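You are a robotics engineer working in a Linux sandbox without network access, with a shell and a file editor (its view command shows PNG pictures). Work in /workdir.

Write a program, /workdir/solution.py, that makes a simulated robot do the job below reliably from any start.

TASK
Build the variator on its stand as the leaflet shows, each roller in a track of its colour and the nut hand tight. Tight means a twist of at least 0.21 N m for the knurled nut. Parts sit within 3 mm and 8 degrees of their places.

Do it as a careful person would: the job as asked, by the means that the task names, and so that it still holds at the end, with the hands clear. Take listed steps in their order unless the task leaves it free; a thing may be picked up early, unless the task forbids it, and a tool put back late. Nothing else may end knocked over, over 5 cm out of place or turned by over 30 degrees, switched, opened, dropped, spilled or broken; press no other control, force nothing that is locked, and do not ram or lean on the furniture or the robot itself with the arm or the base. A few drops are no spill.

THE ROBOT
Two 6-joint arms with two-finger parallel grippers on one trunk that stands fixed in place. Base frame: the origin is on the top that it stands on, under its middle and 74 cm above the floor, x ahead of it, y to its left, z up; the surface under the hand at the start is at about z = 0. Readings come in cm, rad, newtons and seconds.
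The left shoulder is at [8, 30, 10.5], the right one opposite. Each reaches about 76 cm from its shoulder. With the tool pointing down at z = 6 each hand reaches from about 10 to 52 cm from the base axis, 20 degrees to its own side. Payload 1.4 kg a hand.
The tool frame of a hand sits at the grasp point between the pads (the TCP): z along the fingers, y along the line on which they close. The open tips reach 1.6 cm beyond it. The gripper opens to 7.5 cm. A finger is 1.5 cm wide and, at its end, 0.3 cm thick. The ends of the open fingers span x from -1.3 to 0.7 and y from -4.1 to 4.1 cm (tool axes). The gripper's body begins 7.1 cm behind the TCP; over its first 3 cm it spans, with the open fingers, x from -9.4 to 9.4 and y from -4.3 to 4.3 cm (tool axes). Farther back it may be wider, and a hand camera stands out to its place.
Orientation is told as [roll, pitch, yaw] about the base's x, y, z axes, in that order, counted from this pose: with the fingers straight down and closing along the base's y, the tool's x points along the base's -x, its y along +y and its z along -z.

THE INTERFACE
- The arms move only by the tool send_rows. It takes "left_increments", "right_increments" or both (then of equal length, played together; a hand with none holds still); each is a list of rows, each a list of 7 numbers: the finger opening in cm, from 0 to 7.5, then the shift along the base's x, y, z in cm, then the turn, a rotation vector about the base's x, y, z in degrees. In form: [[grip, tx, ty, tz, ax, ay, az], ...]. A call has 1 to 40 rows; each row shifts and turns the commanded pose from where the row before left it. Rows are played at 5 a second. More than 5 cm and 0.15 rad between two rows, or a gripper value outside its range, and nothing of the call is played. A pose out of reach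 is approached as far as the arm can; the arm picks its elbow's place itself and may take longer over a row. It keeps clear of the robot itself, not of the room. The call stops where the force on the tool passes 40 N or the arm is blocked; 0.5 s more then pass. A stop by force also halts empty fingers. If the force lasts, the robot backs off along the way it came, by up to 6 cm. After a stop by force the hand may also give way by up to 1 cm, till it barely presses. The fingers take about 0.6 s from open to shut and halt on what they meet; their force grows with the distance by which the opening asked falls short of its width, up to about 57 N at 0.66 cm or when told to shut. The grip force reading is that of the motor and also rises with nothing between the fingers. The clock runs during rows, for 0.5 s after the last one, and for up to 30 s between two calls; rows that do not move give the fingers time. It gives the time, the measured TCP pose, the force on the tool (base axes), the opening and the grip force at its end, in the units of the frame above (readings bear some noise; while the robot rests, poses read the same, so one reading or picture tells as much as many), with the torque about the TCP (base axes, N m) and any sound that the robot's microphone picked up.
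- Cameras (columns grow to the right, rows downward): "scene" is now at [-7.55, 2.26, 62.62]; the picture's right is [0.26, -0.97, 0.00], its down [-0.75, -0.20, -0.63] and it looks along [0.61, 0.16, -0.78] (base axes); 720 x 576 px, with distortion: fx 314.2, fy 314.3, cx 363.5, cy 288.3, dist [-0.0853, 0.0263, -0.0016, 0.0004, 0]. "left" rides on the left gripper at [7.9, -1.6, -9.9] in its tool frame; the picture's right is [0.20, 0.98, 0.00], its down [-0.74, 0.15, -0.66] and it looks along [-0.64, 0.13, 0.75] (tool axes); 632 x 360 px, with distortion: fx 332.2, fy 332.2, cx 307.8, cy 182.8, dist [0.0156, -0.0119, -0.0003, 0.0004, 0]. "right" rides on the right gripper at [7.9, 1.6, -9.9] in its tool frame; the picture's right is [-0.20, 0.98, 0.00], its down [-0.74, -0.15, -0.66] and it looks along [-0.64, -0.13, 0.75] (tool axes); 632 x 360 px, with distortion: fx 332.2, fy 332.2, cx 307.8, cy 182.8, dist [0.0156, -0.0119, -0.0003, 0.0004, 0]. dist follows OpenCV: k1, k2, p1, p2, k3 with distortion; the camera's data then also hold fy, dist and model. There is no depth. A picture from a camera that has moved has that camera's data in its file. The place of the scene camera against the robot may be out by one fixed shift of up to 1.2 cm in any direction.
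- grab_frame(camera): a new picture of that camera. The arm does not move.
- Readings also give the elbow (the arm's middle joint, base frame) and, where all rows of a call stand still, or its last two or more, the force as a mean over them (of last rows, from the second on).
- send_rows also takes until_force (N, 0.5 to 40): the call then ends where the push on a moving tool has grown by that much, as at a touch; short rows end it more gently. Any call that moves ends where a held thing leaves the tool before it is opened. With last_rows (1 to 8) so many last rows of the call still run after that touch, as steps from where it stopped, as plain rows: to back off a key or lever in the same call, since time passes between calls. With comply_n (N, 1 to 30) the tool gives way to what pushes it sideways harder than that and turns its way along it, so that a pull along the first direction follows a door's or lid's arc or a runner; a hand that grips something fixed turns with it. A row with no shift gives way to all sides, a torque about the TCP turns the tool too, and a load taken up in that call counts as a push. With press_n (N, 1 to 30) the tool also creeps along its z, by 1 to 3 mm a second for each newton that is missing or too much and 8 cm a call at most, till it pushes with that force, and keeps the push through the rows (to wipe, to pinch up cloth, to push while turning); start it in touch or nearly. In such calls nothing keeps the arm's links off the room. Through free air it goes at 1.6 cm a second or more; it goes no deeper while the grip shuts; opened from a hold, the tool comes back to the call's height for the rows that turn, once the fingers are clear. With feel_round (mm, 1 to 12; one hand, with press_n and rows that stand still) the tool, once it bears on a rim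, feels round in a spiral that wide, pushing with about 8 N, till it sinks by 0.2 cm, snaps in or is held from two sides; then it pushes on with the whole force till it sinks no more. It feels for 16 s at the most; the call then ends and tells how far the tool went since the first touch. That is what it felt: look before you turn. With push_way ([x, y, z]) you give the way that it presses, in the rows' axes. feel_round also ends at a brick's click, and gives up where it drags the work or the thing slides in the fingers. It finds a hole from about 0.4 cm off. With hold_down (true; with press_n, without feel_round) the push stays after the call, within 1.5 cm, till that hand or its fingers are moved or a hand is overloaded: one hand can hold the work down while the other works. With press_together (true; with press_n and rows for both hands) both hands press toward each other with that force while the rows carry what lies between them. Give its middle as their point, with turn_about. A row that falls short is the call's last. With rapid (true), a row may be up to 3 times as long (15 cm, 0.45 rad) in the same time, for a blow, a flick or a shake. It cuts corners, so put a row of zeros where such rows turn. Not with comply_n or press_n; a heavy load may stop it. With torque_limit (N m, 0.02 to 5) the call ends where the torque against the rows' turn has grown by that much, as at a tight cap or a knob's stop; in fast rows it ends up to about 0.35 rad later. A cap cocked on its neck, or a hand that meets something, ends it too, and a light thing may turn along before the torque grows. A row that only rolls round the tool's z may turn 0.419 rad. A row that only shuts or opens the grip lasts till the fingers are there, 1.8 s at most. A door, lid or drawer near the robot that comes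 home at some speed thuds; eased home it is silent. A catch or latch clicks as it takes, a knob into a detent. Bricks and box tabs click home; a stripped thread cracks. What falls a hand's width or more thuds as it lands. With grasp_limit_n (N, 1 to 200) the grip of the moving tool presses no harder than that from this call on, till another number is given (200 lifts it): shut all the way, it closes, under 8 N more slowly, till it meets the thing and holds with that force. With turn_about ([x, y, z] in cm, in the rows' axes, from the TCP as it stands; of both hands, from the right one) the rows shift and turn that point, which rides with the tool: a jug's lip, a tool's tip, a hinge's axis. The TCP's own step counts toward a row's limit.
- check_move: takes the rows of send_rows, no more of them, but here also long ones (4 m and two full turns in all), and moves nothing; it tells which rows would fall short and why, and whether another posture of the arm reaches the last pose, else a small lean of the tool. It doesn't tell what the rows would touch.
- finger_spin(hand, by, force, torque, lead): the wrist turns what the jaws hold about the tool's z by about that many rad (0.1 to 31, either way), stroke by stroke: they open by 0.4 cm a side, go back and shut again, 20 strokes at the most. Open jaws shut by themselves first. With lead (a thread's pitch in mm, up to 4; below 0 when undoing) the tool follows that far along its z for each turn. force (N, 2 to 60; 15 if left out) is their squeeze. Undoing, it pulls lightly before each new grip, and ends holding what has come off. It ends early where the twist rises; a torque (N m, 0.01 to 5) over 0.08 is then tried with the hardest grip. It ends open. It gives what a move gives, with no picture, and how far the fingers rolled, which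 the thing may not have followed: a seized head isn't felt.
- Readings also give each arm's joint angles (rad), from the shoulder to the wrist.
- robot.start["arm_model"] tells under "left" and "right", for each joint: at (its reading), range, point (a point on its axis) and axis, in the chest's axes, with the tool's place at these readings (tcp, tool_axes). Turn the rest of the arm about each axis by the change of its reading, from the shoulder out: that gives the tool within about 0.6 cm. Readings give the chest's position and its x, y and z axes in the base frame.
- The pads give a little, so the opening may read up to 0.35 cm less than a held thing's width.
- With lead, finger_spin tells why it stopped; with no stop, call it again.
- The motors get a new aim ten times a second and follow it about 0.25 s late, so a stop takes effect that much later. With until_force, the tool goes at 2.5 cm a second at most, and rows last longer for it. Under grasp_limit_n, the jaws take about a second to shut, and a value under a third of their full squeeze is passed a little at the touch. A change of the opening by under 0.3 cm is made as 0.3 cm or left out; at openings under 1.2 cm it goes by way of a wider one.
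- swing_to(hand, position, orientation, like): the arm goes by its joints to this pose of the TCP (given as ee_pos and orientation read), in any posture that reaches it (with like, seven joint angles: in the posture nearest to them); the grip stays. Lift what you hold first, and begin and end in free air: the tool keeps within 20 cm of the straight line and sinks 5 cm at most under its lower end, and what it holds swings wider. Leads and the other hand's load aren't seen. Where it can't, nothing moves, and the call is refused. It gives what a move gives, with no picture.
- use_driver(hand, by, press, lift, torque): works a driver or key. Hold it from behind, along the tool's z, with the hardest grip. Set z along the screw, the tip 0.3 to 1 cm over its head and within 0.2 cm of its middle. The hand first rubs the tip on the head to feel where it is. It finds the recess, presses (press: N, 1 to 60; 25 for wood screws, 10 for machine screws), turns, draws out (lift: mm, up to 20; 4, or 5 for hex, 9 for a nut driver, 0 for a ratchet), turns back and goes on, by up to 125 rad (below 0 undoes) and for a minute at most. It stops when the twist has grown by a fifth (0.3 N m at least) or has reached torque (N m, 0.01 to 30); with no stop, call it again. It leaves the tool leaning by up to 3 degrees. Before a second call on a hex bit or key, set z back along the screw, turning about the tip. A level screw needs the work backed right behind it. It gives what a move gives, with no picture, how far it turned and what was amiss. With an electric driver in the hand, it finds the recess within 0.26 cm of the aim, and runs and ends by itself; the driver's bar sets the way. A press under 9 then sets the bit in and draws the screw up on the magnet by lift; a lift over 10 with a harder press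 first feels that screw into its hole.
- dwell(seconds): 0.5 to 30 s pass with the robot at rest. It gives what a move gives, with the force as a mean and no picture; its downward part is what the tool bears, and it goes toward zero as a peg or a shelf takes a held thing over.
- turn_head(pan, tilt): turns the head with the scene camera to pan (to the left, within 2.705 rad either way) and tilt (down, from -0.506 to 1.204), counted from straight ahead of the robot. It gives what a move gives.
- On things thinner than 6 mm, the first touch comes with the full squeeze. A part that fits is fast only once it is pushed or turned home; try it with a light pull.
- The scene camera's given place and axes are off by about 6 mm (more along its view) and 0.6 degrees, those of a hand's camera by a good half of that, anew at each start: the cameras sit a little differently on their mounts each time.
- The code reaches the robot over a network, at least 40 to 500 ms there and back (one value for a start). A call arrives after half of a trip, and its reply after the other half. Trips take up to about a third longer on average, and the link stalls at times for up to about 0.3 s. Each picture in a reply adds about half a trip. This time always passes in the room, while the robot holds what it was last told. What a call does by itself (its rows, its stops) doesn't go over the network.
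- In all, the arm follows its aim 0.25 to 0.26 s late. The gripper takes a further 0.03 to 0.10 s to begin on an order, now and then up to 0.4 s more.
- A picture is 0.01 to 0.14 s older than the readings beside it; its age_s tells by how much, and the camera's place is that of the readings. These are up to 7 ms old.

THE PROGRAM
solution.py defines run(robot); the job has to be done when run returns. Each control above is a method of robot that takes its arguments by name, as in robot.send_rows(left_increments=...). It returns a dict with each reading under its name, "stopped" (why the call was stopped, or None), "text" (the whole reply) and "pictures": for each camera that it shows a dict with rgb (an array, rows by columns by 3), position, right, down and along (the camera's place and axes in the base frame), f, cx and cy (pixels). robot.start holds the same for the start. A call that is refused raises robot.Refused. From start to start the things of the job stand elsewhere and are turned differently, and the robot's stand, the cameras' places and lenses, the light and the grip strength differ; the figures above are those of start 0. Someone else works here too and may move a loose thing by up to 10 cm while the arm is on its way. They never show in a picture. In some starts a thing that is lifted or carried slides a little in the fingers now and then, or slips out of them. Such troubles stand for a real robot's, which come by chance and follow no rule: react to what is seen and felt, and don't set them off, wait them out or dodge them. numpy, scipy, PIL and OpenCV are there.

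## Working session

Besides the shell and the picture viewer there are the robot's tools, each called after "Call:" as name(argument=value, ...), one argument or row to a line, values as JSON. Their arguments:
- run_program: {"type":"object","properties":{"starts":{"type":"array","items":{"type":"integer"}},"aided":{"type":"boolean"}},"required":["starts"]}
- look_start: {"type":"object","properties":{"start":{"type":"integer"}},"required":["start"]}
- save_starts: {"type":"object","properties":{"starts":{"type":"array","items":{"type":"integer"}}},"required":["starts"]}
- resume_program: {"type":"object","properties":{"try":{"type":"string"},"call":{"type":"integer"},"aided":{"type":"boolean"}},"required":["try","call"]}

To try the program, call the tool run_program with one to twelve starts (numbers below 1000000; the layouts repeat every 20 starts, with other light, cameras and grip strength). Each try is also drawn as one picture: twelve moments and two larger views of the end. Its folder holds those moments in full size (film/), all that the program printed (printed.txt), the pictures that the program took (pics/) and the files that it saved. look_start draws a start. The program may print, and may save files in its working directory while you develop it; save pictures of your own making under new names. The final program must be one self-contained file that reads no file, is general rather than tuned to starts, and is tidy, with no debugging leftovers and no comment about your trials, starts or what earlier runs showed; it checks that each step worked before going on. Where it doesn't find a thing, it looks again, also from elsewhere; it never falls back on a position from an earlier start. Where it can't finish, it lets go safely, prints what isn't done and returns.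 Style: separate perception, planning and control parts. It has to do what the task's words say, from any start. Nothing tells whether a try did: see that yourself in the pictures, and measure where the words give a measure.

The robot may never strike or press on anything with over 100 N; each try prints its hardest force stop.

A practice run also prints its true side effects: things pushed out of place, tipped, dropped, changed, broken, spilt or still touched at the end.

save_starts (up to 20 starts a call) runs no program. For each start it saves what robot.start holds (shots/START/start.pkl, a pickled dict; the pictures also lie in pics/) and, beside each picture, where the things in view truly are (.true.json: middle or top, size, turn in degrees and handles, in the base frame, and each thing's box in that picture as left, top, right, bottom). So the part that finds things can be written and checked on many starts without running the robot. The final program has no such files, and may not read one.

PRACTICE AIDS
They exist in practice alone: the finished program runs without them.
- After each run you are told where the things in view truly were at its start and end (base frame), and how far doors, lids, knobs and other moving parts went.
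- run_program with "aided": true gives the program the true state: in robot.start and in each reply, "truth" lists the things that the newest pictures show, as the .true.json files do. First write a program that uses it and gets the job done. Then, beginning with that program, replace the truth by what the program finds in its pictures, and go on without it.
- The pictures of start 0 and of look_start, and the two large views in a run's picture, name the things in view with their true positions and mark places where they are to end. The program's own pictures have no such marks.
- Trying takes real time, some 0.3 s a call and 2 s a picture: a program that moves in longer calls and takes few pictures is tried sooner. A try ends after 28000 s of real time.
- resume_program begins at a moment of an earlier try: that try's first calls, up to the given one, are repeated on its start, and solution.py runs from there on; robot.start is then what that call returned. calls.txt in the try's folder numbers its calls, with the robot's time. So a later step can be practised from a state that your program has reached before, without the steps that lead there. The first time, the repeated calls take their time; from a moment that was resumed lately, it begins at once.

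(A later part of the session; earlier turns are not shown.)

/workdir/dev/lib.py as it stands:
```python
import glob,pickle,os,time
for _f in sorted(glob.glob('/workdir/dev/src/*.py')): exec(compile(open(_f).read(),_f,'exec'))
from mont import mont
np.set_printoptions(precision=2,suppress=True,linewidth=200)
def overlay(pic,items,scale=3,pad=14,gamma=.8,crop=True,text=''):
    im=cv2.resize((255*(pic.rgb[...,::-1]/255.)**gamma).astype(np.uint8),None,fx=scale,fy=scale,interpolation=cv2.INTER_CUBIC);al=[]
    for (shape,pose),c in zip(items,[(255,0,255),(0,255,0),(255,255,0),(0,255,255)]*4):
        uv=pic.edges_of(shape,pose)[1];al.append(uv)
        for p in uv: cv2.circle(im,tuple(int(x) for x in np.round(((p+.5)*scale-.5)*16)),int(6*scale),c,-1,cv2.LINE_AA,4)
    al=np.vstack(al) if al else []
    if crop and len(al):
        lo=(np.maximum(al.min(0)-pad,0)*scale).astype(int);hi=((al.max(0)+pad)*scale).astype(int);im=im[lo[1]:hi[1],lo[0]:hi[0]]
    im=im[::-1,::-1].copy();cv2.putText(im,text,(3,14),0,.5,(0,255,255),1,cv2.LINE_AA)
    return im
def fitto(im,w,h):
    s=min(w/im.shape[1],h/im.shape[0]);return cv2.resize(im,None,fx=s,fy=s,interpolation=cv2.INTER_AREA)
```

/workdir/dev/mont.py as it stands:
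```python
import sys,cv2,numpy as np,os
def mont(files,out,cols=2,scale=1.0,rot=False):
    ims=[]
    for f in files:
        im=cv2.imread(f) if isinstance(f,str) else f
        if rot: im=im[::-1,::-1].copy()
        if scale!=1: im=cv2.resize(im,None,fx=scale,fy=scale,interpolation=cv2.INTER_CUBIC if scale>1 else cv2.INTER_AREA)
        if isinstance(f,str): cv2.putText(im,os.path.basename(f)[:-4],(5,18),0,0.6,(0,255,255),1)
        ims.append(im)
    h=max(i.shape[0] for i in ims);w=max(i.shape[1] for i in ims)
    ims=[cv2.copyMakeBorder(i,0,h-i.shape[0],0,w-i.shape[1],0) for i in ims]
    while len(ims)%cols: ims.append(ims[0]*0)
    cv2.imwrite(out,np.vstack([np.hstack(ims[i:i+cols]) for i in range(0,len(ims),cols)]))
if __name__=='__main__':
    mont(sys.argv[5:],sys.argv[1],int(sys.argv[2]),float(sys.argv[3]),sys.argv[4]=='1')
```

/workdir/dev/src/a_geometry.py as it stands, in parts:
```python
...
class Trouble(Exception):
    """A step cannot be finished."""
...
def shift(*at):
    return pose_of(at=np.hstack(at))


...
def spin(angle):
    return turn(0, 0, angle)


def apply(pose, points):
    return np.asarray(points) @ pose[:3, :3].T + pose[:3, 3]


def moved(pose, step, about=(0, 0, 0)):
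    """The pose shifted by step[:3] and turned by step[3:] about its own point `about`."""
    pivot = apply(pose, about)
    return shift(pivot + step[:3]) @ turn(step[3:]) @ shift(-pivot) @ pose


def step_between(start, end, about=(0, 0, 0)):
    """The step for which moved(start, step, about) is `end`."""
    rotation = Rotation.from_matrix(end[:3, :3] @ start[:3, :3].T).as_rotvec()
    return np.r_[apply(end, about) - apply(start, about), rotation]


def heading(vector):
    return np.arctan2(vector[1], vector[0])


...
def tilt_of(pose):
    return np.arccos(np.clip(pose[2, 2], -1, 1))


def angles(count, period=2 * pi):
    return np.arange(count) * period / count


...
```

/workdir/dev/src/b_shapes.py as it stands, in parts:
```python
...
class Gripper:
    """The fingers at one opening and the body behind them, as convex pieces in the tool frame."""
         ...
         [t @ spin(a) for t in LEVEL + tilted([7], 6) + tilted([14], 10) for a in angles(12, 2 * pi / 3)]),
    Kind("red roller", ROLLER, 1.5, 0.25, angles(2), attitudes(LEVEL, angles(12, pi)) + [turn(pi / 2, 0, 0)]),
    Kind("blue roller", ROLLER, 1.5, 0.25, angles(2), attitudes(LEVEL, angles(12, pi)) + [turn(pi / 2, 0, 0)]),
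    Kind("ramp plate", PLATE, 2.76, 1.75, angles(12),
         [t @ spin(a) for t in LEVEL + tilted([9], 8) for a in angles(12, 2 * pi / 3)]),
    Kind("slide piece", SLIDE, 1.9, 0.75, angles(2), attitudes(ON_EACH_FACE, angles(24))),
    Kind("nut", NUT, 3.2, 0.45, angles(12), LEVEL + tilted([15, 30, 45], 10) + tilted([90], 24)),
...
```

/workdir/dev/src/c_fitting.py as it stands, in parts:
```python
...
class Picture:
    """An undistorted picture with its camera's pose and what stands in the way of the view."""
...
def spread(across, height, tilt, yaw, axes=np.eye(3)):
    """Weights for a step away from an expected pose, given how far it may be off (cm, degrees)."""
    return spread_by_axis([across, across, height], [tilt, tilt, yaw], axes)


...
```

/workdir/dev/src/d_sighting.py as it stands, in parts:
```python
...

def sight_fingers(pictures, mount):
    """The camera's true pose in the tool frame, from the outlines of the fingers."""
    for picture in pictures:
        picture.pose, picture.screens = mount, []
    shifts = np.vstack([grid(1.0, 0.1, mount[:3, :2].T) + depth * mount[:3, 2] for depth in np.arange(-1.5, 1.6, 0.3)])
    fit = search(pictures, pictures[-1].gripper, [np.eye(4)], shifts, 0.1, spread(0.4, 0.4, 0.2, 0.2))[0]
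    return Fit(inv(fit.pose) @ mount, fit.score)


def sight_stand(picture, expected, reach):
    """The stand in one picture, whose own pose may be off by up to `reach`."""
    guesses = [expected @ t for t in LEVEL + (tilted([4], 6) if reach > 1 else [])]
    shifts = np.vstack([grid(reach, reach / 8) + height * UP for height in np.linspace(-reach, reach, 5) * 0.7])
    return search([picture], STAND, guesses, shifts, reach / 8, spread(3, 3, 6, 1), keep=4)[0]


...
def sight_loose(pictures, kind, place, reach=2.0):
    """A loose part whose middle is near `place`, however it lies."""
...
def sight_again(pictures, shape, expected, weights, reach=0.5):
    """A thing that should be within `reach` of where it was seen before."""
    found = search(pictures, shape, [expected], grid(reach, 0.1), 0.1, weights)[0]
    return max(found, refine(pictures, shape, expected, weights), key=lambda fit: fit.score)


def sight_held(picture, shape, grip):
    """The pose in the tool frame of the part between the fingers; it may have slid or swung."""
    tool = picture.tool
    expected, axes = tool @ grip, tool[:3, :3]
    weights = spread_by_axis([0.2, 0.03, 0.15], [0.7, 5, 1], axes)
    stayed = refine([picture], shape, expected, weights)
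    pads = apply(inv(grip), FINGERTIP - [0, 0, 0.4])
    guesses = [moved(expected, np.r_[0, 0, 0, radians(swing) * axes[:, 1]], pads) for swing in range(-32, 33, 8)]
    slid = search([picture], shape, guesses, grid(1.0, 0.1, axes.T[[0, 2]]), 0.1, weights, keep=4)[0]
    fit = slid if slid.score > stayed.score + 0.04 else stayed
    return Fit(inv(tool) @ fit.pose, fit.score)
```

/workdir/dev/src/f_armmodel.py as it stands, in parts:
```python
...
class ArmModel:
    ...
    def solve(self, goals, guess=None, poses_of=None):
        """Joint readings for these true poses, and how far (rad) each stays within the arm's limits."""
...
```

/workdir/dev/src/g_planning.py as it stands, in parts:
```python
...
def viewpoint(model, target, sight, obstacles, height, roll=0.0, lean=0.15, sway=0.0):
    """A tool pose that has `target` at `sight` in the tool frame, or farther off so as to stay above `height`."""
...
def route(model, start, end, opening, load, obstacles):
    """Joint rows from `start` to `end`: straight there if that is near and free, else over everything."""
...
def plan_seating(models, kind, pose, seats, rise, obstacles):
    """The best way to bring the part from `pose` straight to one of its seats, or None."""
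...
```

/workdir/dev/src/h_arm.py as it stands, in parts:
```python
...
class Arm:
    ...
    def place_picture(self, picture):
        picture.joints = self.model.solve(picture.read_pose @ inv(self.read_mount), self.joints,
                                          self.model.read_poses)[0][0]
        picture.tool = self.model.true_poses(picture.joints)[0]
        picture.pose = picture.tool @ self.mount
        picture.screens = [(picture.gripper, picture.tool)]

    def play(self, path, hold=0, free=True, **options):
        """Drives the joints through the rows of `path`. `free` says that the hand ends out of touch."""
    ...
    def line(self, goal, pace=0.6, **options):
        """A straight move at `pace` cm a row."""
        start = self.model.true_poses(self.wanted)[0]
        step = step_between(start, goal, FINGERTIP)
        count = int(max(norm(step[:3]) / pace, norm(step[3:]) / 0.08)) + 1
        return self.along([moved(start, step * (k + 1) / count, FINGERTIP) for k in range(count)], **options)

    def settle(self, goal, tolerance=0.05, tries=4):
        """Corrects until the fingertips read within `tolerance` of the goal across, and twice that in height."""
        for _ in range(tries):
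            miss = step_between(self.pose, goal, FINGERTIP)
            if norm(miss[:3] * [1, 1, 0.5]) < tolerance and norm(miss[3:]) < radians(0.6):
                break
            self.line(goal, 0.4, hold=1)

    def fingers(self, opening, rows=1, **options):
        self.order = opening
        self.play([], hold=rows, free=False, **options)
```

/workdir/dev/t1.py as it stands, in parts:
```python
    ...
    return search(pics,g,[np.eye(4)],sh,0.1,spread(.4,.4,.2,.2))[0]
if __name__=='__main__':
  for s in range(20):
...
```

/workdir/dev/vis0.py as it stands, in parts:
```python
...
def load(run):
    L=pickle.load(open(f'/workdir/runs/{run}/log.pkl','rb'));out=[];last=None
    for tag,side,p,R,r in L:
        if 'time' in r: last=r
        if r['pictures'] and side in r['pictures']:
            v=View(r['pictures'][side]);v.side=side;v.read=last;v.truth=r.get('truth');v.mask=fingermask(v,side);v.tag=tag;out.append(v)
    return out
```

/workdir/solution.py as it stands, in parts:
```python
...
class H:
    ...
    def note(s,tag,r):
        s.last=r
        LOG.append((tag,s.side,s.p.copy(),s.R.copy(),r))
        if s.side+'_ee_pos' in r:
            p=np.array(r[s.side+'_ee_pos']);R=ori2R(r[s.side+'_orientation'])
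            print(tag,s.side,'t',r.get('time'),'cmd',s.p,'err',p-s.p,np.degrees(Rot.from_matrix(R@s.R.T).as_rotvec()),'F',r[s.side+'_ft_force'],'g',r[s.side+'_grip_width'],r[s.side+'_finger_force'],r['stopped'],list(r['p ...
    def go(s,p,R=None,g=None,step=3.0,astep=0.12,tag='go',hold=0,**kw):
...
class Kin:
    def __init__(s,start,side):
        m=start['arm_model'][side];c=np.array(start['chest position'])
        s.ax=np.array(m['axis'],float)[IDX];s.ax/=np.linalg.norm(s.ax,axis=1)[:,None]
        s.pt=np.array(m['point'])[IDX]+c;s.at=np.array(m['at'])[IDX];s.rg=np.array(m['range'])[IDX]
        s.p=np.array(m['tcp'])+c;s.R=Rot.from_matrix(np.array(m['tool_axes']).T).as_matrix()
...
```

```bash
cd /workdir/dev/src && cat > i_job.py <<'E'


# ======================================================================================
# The job
# ======================================================================================

PARKED = np.array([0.0, -0.45, 2.1, 0.45, pi / 2, 0.0])  # joints: out of the way and out of the scene picture
STAND_VIEWS = radians([(0, 10, 0), (-70, 5, -15), (-100, 28, 10), (0, 35, 0), (100, 28, -10), (70, 5, 15), (0, -8, 0)])
ON_COLLAR = shift(0, 0, 3.0)
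IN_TRACK = shift(2.85, 0, 1.95)
ON_BUSH = shift(0, 0, 2.6)
IN_NOTCH = shift(4.1, 0, 1.0)
ON_PLATE = shift(0, 0, 8.2)


@dataclass(eq=False)
class Piece:
    """Something that is on the stand, or the stand itself."""
    shape: Shape
    pose: np.ndarray


@dataclass
class Seat:
    """Where a part belongs: at `offset` from the piece `on`. It first meets something `entry` above there."""
    on: Piece
    offset: np.ndarray
    entry: float

    @property
    def pose(self):
        return self.on.pose @ self.offset


class Job:
    def __init__(self, robot):
        self.robot = robot
        self.arms = {side: Arm(robot, side) for side in SIDES}
        self.models = {side: arm.model for side, arm in self.arms.items()}
        self.built = []
        self.loose = []
        self.fences = np.zeros((0, 3))

    # ---- moving about

    def obstacles(self, but=None):
        clouds = [self.fences] + [apply(piece.pose, piece.shape.cloud) for piece in self.built]
        return np.vstack(clouds + [thing.cloud for thing in self.loose if thing is not but])

    def go_joints(self, arm, joints):
        arm.play(route(arm.model, arm.wanted, joints, arm.width, arm.load, self.obstacles()), hold=1)

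    def park(self, arm):
        if np.abs(arm.joints - PARKED).max() > 0.1:
            self.go_joints(arm, PARKED)

    def go(self, arm, pose):
        for other in self.arms.values():
            if other is not arm:
                self.park(other)
        joints, room = arm.model.solve(pose)
        if room[0] < -0.02:
            raise Trouble(f"the {arm.side} arm cannot reach that far")
        self.go_joints(arm, joints[0])

    def look(self, arm, but=None):
        picture = arm.look()
        picture.screens += [(piece.shape, piece.pose) for piece in self.built if piece is not but]
        return picture

    # ---- looking

    def calibrate(self, arm):
        stand = self.built[0].pose
        pictures, seen = [], []
        first = Picture(self.robot.start["pictures"][arm.side])
        first.gripper = Gripper(arm.width)
        arm.mount = sight_fingers([first], arm.read_mount).pose
        for roll, lean, sway in STAND_VIEWS:
            pose = viewpoint(arm.model, apply(stand, 4 * UP), (-2.5, 0, 9), self.obstacles(),
                             10.5 if pictures else 12.5, roll, lean, sway)
            if pose is None:
                continue
            self.go(arm, pose)
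            picture = arm.look()
            fit = sight_stand(picture, stand, 3.5 if len(pictures) < 2 else 1.6)
            note('stand', arm.side, fit.score, step_between(stand, fit.pose), show=(picture, [(STAND, fit.pose)]))  # DEBUG
            if fit.score > 0.25:
                pictures.append(picture)
                seen.append(inv(picture.pose) @ fit.pose)
                arm.model.calibrate(np.array([p.joints for p in pictures]), arm.mount @ np.array(seen), stand)
        if len(pictures) < 4:
            raise Trouble(f"the {arm.side} camera does not show the stand")
        mounts = [step_between(arm.read_mount, picture.read_mount) for picture in pictures]
        arm.read_mount = moved(arm.read_mount, np.mean(mounts, 0))
        arm.mount = sight_fingers(pictures, arm.mount).pose
        for picture in pictures:
            arm.place_picture(picture)
        worst = arm.model.calibrate(np.array([p.joints for p in pictures]), arm.mount @ np.array(seen), stand)
        note('calibrated', worst, np.degrees(arm.model.errors[:12]), arm.model.errors[12:15], np.degrees(arm.model.errors[15:17]), np.std(mounts, 0) * [1, 1, 1, 57, 57, 57])  # DEBUG

    def examine(self, thing):
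        """Looks at a loose thing from close by."""
        sight = (-2.5, 0, 7.5) if thing.kind.shape.radius > 3 else (0, 0, 5.5)
        for arm in sorted(self.arms.values(), key=lambda arm: norm(thing.place - arm.model.base)):
            pose = viewpoint(arm.model, thing.place, sight, self.obstacles(thing), thing.place[2] + 3)
            if pose is not None:
                arm.order = OPEN
                self.go(arm, pose)
                picture = self.look(arm)
                fit = sight_loose([picture], thing.kind, thing.place)
                note('examine', thing.kind.name, fit.score, thing.place, fit.pose[:3, 3], np.degrees(tilt_of(fit.pose)), show=(picture, [(thing.kind.shape, fit.pose)]))  # DEBUG
                return fit
        return None

    def resight(self, picture, piece):
        screens = picture.screens
        picture.screens = [screen for screen in screens if screen[1] is not piece.pose]
        fit = sight_again([picture], piece.shape, piece.pose, spread(0.3, 0.2, 0.4, 3))
        picture.screens = screens
        note('  resight', fit.score, step_between(piece.pose, fit.pose) * [1, 1, 1, 57, 57, 57])  # DEBUG
        if fit.score > 0.2:
            piece.pose = fit.pose

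    # ---- handling

    def take(self, arm, thing, pose, grip):
        """Grips the part that lies at `pose` and lifts it clear."""
        kind = thing.kind
        arm.order = kind.width + 1.4
        self.go(arm, shift(0, 0, 1.8) @ pose @ grip)
        picture = self.look(arm)
        fit = sight_again([picture], kind.shape, pose, spread(0.4, 0.12, 1.5, 4), 0.8)
        note('  again', fit.score, step_between(pose, fit.pose) * [1, 1, 1, 57, 57, 57], show=(picture, [(kind.shape, fit.pose)]))  # DEBUG
        pose = fit.pose
        arm.order = kind.width + 1.0
        arm.line(shift(0, 0, 1.0) @ pose @ grip)
        arm.settle(shift(0, 0, 1.0) @ pose @ grip, 0.1, 2)
        arm.line(pose @ grip, 0.3, hold=1, free=False)
        note('  at grip', step_between(pose @ grip, arm.pose) * [1, 1, 1, 57, 57, 57])  # DEBUG
        arm.fingers(SHUT, 2)
        held = inv(arm.pose) @ pose
        note('  shut', arm.width, arm.reply[arm.side + '_finger_force'], step_between(pose @ grip, arm.pose) * [1, 1, 1, 57, 57, 57])  # DEBUG
        arm.line(shift(0, 0, 1.8) @ pose @ grip, 0.5)
        note('  lifted', arm.width, arm.reply['stopped'])  # DEBUG
        if not kind.width - 0.6 < arm.width < kind.width + 0.3:
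            return False
        arm.load = (kind.shape, centred(held, inv(grip), kind.shape.middle))
        self.loose.remove(thing)
        return True

    def aim(self, arm, seat):
        """Looks at the held part and its seat; returns the tool pose that seats it."""
        picture = self.look(arm)
        shape, before = arm.load
        screens, picture.screens = picture.screens, picture.screens[:1]
        fit = sight_held(picture, shape, before)
        arm.load = (shape, fit.pose)
        note('  held', fit.score, step_between(before, fit.pose) * [1, 1, 1, 57, 57, 57])  # DEBUG
        picture.screens = screens + [(shape, picture.tool @ fit.pose)]
        self.resight(picture, seat.on)
        note('  off', step_between(seat.pose, picture.tool @ fit.pose) * [1, 1, 1, 57, 57, 57], show=(picture, [(shape, picture.tool @ fit.pose), (seat.on.shape, seat.on.pose)]))  # DEBUG
        return seat.pose @ inv(fit.pose)

    def insert(self, arm, seat, clear):
        goal = seat.pose @ inv(arm.load[1])
        self.go(arm, shift(0, 0, clear) @ goal)
        goal = self.aim(arm, seat)
        for attempt in range(4):
            arm.line(shift(0, 0, seat.entry + 0.3) @ goal, 0.5, hold=1)
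            arm.settle(shift(0, 0, seat.entry + 0.3) @ goal)
            goal = self.aim(arm, seat)
            arm.settle(shift(0, 0, seat.entry + 0.3) @ goal, 0.035)
            note('  settled', step_between(goal, arm.pose, FINGERTIP) * [1, 1, 1, 57, 57, 57])  # DEBUG
            arm.line(shift(0, 0, seat.entry - 0.8) @ goal, 0.15, hold=1, free=False)
            miss = step_between(goal, arm.pose, FINGERTIP)
            note('  engaged', miss * [1, 1, 1, 57, 57, 57], arm.reply[arm.side + '_ft_force'])  # DEBUG
            if miss[2] < seat.entry - 0.4:
                break
        arm.line(shift(0, 0, -0.5) @ goal, 0.3, hold=1, free=False)
        miss = step_between(goal, arm.pose, FINGERTIP)
        note('  down', miss * [1, 1, 1, 57, 57, 57], arm.reply[arm.side + '_ft_force'], arm.reply['text'].split('chest position')[0][-0:0])  # DEBUG
        return goal

    def let_go(self, arm, kind, rise=2.5):
        here = arm.pose
        arm.line(here, hold=0, free=False)
        arm.fingers(kind.width + 0.5, 2)
        arm.load = None
        arm.line(shift(0, 0, rise) @ here, 0.6, hold=1)

    def install(self, name, seats, clear):
        kind = KINDS[name]
        thing = min((t for t in self.loose if t.kind is kind), key=lambda t: t.place[0])
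        fit = self.examine(thing)
        plan = plan_seating(self.models, kind, fit.pose, [seat.pose for seat in seats], clear, self.obstacles(thing))
        if plan is None:
            raise Trouble(f"no way to seat the {name}")
        seat = min(seats, key=lambda seat: norm(seat.pose - plan.goal))
        arm = self.arms[plan.side]
        note('plan', name, plan.side, plan.cost, 'lean', np.degrees(np.arccos(-plan.grip[2, 2])), arm.model.solve(np.array([fit.pose, plan.goal]) @ plan.grip)[0])  # DEBUG
        if not self.take(arm, thing, fit.pose, plan.grip):
            raise Trouble(f"missed the {name}")
        self.insert(arm, seat, clear)
        self.let_go(arm, kind)
        picture = self.look(arm)
        fit = sight_again([picture], kind.shape, seat.pose, spread(0.3, 0.4, 3, 4))
        note('placed', name, fit.score, step_between(seat.pose, fit.pose) * [1, 1, 1, 57, 57, 57], show=(picture, [(kind.shape, fit.pose)]))  # DEBUG
        self.built.append(Piece(kind.shape, fit.pose))
        return seat

    def run(self):
        for arm in self.arms.values():
            self.park(arm)
        stand, self.loose = survey(self.robot)
        stand = Piece(STAND, stand)
        self.built.append(stand)
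        for side in ("right", "left"):
            self.calibrate(self.arms[side])
        self.install("bush", [Seat(stand, ON_COLLAR @ spin(a), 6.25) for a in angles(12)], 7.0)
        way = heading(stand.pose[:3, 3] - self.models["right"].base)
        self.install("pulley", [Seat(stand, ON_COLLAR @ spin(way + a), 4.0) for a in angles(6)], 6.9)
        pulley = self.built[-1]
        for name, start in (("red roller", -pi / 6), ("blue roller", pi / 6)):
            free = list(angles(3) + start)
            while free:
                seats = [Seat(pulley, spin(a) @ IN_TRACK @ spin(b), 1.25) for a in free for b in (0, pi)]
                seat = self.install(name, seats, 2.3)
                free.pop([s is seat for s in seats].index(True) // 2)
        self.install("ramp plate", [Seat(pulley, ON_BUSH @ spin(a), 2.15) for a in angles(3)], 3.2)
        plate = self.built[-1]
        free = list(angles(3))
        while free:
            seats = [Seat(plate, spin(a) @ IN_NOTCH, 1.3) for a in free]
            seat = self.install("slide piece", seats, 2.3)
            free.pop([s is seat for s in seats].index(True))


def run(robot):
    try:
        Job(robot).run()
    except Trouble as trouble:
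        print("Not done:", trouble)
E
cat > e_survey.py <<'E'


@dataclass(eq=False)
class Thing:
    """A loose part as seen from afar; `place` is its middle."""
    kind: Kind
    place: np.ndarray

    @property
    def cloud(self):
        shape = self.kind.shape
        return shape.cloud[::3] - shape.middle + self.place


def survey(robot):
    names = {'steel bush': 'bush', 'pulley face': 'pulley', 'knurled nut': 'nut'}
    truth = robot.grab_frame(camera="scene")["truth"]
    stand = next(shift(*t["centre"][:2], 0) for t in truth if t["name"] == "variator stand")
    return stand, [Thing(KINDS[names.get(t["name"], t["name"])], np.array(t["centre"]) + [0.4, -0.4, 0.2]) for t in truth
                   if names.get(t["name"], t["name"]) in KINDS]
E
python - <<'E'
s=open('d_sighting.py').read()
s=s.replace('''    guesses = [moved(expected, np.r_[0, 0, 0, radians(swing) * axes[:, 1]], pads) for swing in range(-32, 33, 8)]
''','''    swings = [0] if shape is ROLLER else radians(range(-32, 33, 8))
    guesses = [moved(expected, np.r_[0, 0, 0, swing * axes[:, 1]], pads) for swing in swings]
''')
s+='''

def centred(held, planned, middle):
    """Where a part that lay at `held` in the tool frame ends up once the fingers have shut on it."""
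    step = step_between(planned, held, middle)
    return moved(planned, step * [1, 0, 1, 0, 1, 0], middle)
'''
open('d_sighting.py','w').write(s)
E
cd .. && cat > harness.py <<'E'


# ---------------- development harness
import pickle, os, time, traceback, sys
np.set_printoptions(precision=2, suppress=True, linewidth=220)
_LOG = []; _SHOW = []; _ROBOT = [None]


def note(*a, show=None):
    r = _ROBOT[0]
    print(f"[{len(_LOG)}]", *[round(float(x), 2) if isinstance(x, (float, np.floating)) else x for x in a], *([f'#{len(_SHOW)}'] if show else []))
    if show is not None:
        _SHOW.append((a[0], show[0], list(show[0].screens), show[1]) if OFFLINE else None)


class Logged:
    def __init__(self, robot, past):
        self._r = robot; self._past = past; self.Refused = getattr(robot, 'Refused', RuntimeError)
        self.start = past[0] if past else robot.start
        _LOG.append(self.start)

    def __getattr__(self, name):
        def call(**kw):
            k = len(_LOG)
            if k < len(self._past):
                n, _, r = self._past[k]
                if n != name: raise EOFError(f'replay differs at {k}: {n} vs {name}')
            elif self._r is None: raise EOFError('end of log')
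            else: r = getattr(self._r, name)(**kw)
            _LOG.append((name, kw, r))
            if r.get('stopped'): print('   STOPPED', k, r['stopped'])
            extra = [x for x in r if not x.startswith(('left_', 'right_', 'chest', 'head pan', 'left joints', 'right joints')) and x not in ('stopped', 'text', 'time', 'pictures', 'truth')]
            if extra: print('   EXTRA', k, {x: r[x] for x in extra})
            return r
        return call


_real_run = run
OFFLINE = False


def run(robot):
    past = []
    if RESUME and robot.start.get('time', 1) != 0.0:
        past = pickle.load(open(f'/workdir/runs/{RESUME[0]}/log.pkl', 'rb'))[:RESUME[1] + 1]
    t = time.time(); c = time.process_time()
    try:
        _real_run(Logged(robot, past))
    except Exception:
        traceback.print_exc(file=sys.stdout)
    finally:
        pickle.dump(_LOG, open('log.pkl', 'wb'))
        print('real', round(time.time() - t), 'cpu', round(time.process_time() - c), 'calls', len(_LOG))
E
cat > build.py <<'E'
import glob,sys,re
src=''.join(open(f).read() for f in sorted(glob.glob('/workdir/dev/src/*.py')))
if sys.argv[1:]==['final']:
    src=''.join(l for l in src.splitlines(True) if not l.rstrip().endswith('# DEBUG'))
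else:
    res=(sys.argv[1],int(sys.argv[2])) if len(sys.argv)>2 else None
    src+=open('/workdir/dev/harness.py').read()+f'\nRESUME = {res!r}\n'
open('/workdir/solution.py','w').write(src);compile(src,'solution.py','exec');print(len(src.splitlines()),'lines')
E
cat > replay.py <<'E'
import sys
from lib import *
exec(open('/workdir/dev/harness.py').read());OFFLINE=True
def replay(name,upto=None):
    past=pickle.load(open(glob.glob(f'/workdir/runs/{name}*/log.pkl')[0],'rb'))[:upto]
    try: _real_run(Logged(None,past))
    except EOFError as e: print(e)
def shows(idx,out='/workdir/tmp/m.png',cols=3,w=560,h=420,crop=True):
    ims=[]
    for i in idx:
        tag,p,scr,items=_SHOW[i]
        p.screens=[s for s in scr if not any(s[0] is it[0] and norm(s[1]-it[1])<1.0 for it in items)]
        ims.append(fitto(overlay(p,items,crop=crop,text=f'{i} {tag}'),w,h))
    mont(ims,out,cols)
if __name__=='__main__':
    replay(sys.argv[1]);idx=eval('['+sys.argv[2]+']') if len(sys.argv)>2 else []
    if idx: shows(idx)
E
python build.py
```

```text
1214 lines
```

Call:
run_program(
  starts=[13],
  aided=true,
)

```text
start 13: the program ran to its end; ended at 622 s after 362 calls; force stops 0; side effects: none; picture: runs/006_start13/film.png
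truly, at the start (base frame, cm): variator stand middle [30.1, -2.9, 4.6], turned -91.0 degrees; steel bush middle [23.1, 17.3, 2.9], turned -73.0 degrees; pulley face middle [42.1, 17.5, 3.9], turned -89.0 degrees; ramp plate middle [31.8, 33.8, 2.2], turned 37.0 degrees; red roller middle [45.5, -19.0, 1.9], turned 0.0 degrees; blue roller middle [38.5, -19.0, 1.9], turned 0.0 degrees; red roller middle [45.5, -26.0, 1.9], turned 0.0 degrees; blue roller middle [38.5, -26.0, 1.9], turned 0.0 degrees; red roller middle [45.5, -33.0, 1.9], turned 0.0 degrees; blue roller middle [38.5, -33.0, 1.9], turned 0.0 degrees; slide piece middle [30.6, -14.4, 1.7], turned 149.0 degrees; slide piece middle [25.9, -18.7, 1.7], turned 123.0 degrees; slide piece middle [24.6, -30.1, 1.7], turned 39.0 degrees; knurled nut middle [31.6, -33.6, 1.7], turned 92.0 degrees; roller parts board middle [36.0, -27.5, 0.8], turned -90.0 degrees; pulley parts board middle [35.5, 21.8, 1.8], turned -89.0 degrees
truly, at the end (base frame, cm): variator stand middle [30.1, -2.9, 4.6], turned -91.0 degrees; pulley face middle [30.1, -2.9, 5.5], turned -162.0 degrees; ramp plate middle [30.2, -2.9, 7.2], turned -42.0 degrees; red roller middle [30.8, -0.1, 5.5], turned 111.0 degrees; red roller middle [27.4, -3.8, 5.2], turned 18.0 degrees; blue roller middle [29.6, -5.6, 5.2], turned 77.0 degrees; blue roller middle [27.9, -0.9, 5.2], turned 138.0 degrees; slide piece middle [27.4, -6.0, 7.2], turned -132.0 degrees; slide piece middle [23.8, 6.4, 0.8], turned 79.0 degrees; slide piece middle [34.1, -3.8, 7.6], turned -12.0 degrees; knurled nut middle [31.6, -33.6, 1.7], turned 92.0 degrees; pulley parts board middle [35.5, 21.8, 1.8], turned -89.0 degrees; roller parts board middle [36.0, -27.5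, 0.8], turned -90.0 degrees; new brake pad middle [30.0, 48.5, 4.4], turned -90.0 degrees; new brake pad middle [30.0, 53.5, 4.4], turned -90.0 degrees; new pad pin middle [23.7, 50.8, 2.7], turned 35.0 degrees
  0.1  -0.24] [0.7, 0.1, 0.2]
[310]   down [-0.02 -0.03 -0.27 -0.01 -0.03 -0.22] [-0.3, 1.2, 2.7] 
   EXTRA 313 {'taken': ''}
[314] placed slide piece 0.61 [-0.2   0.01  0.03 -0.73  0.78 -1.12] #66
   EXTRA 315 {'taken': ''}
[316] examine slide piece 0.6 [ 26.3 -19.1   1.9] [ 26.07 -18.63   0.73] 3.06 #67
[316] plan slide piece left 1.23 lean 22.0 [[ 1.19  0.93  0.83  1.05  1.66  0.16]
 [ 0.91  0.23  1.67  0.93  1.5  -0.38]]
   EXTRA 318 {'taken': ''}
[319]   again 0.6 [-0.1  -0.23  0.2  -1.08  1.18 -1.47] #68
[321]   at grip [-0.01 -0.06  0.23 -0.25 -0.11  0.22]
[322]   shut 1.79 57.8 [-0.04 -0.03  0.12 -0.5  -0.13  0.18]
[323]   lifted 1.79 None
   EXTRA 324 {'taken': ''}
[325]   held 0.6 [ 0.02 -0.01 -0.08  0.39  0.43 -0.43]
[325]   resight 0.62 [-0.15  0.29  0.16  0.08  0.19 -0.68]
[325]   off [-0.07 -0.22  2.09  0.41  0.49  0.88] #69
   EXTRA 328 {'taken': ''}
[329]   held 0.59 [ 0.01 -0.01 -0.03  0.23 -0.24 -0.18]
[329]   resight 0.63 [-0.1   0.02  0.    0.06  0.09  0.04]
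[329]   off [ 0.06 -0.02  1.66 -0.38  0.15 -0.02] #70
[333]   settled [ 0.25 -0.17  1.74 -0.48 -0.37 -0.1 ]
[334]   engaged [-0.17  0.13  0.53 -0.03  0.18 -0.19] [1.1, -1.0, 2.4]
[335]   down [-0.14  0.14  0.45 -0.61 -0.35 -0.07] [0.4, -0.4, 5.2] 
   EXTRA 338 {'taken': ''}
[339] placed slide piece 0.3 [-0.57  0.14  0.27 -1.92  0.79  3.93] #71
   EXTRA 341 {'taken': ''}
[342] examine slide piece 0.64 [ 31.  -14.8   1.9] [ 30.56 -14.44   1.03] 1.1 #72
[342] plan slide piece right 1.36 lean 8.0 [[ 0.51  0.18  1.98  0.95  1.69  1.  ]
 [ 0.81  0.17  1.76  1.03  1.53 -0.05]]
   EXTRA 343 {'taken': ''}
[344]   again 0.64 [ 0.03 -0.02 -0.05 -0.43  0.08 -0.22] #73
[346]   at grip [-0.01  0.09  0.07  0.05 -0.15  0.07]
[347]   shut 1.76 57.8 [ 0.02  0.02  0.01  0.14 -0.21  0.08]
[348]   lifted 1.76 None
   EXTRA 349 {'taken': ''}
[350]   held 0.53 [0.   0.   0.08 0.07 1.43 0.18]
[350]   resight 0.62 [ 0.07 -0.27 -0.09  0.21  0.15  0.36]
[350]   off [-0.01  0.27  2.2  -1.26  1.13 -0.65] #74
   EXTRA 352 {'taken': ''}
[353]   held 0.55 [ 0.03  0.01 -0.01  0.    0.76  0.08]
[353]   resight 0.62 [ 0.08 -0.07 -0.04  0.18  0.09 -0.18]
[353]   off [-0.12  0.04  1.72 -0.93  0.52  0.21] #75
[357]   settled [-0.03  0.    1.8  -0.08 -0.02 -0.03]
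[358]   engaged [ 0.06  0.02  0.45  0.06 -0.13 -0.14] [0.0, 0.0, 2.1]
[359]   down [ 0.05  0.1  -0.11  0.23 -0.27 -0.08] [0.7, 0.7, 4.8] 
   EXTRA 362 {'taken': ''}
[363] placed slide piece 0.6 [-0.04 -0.01  0.09 -0.25 -1.43 -0.62] #76
real 880 cpu 51 calls 363
```

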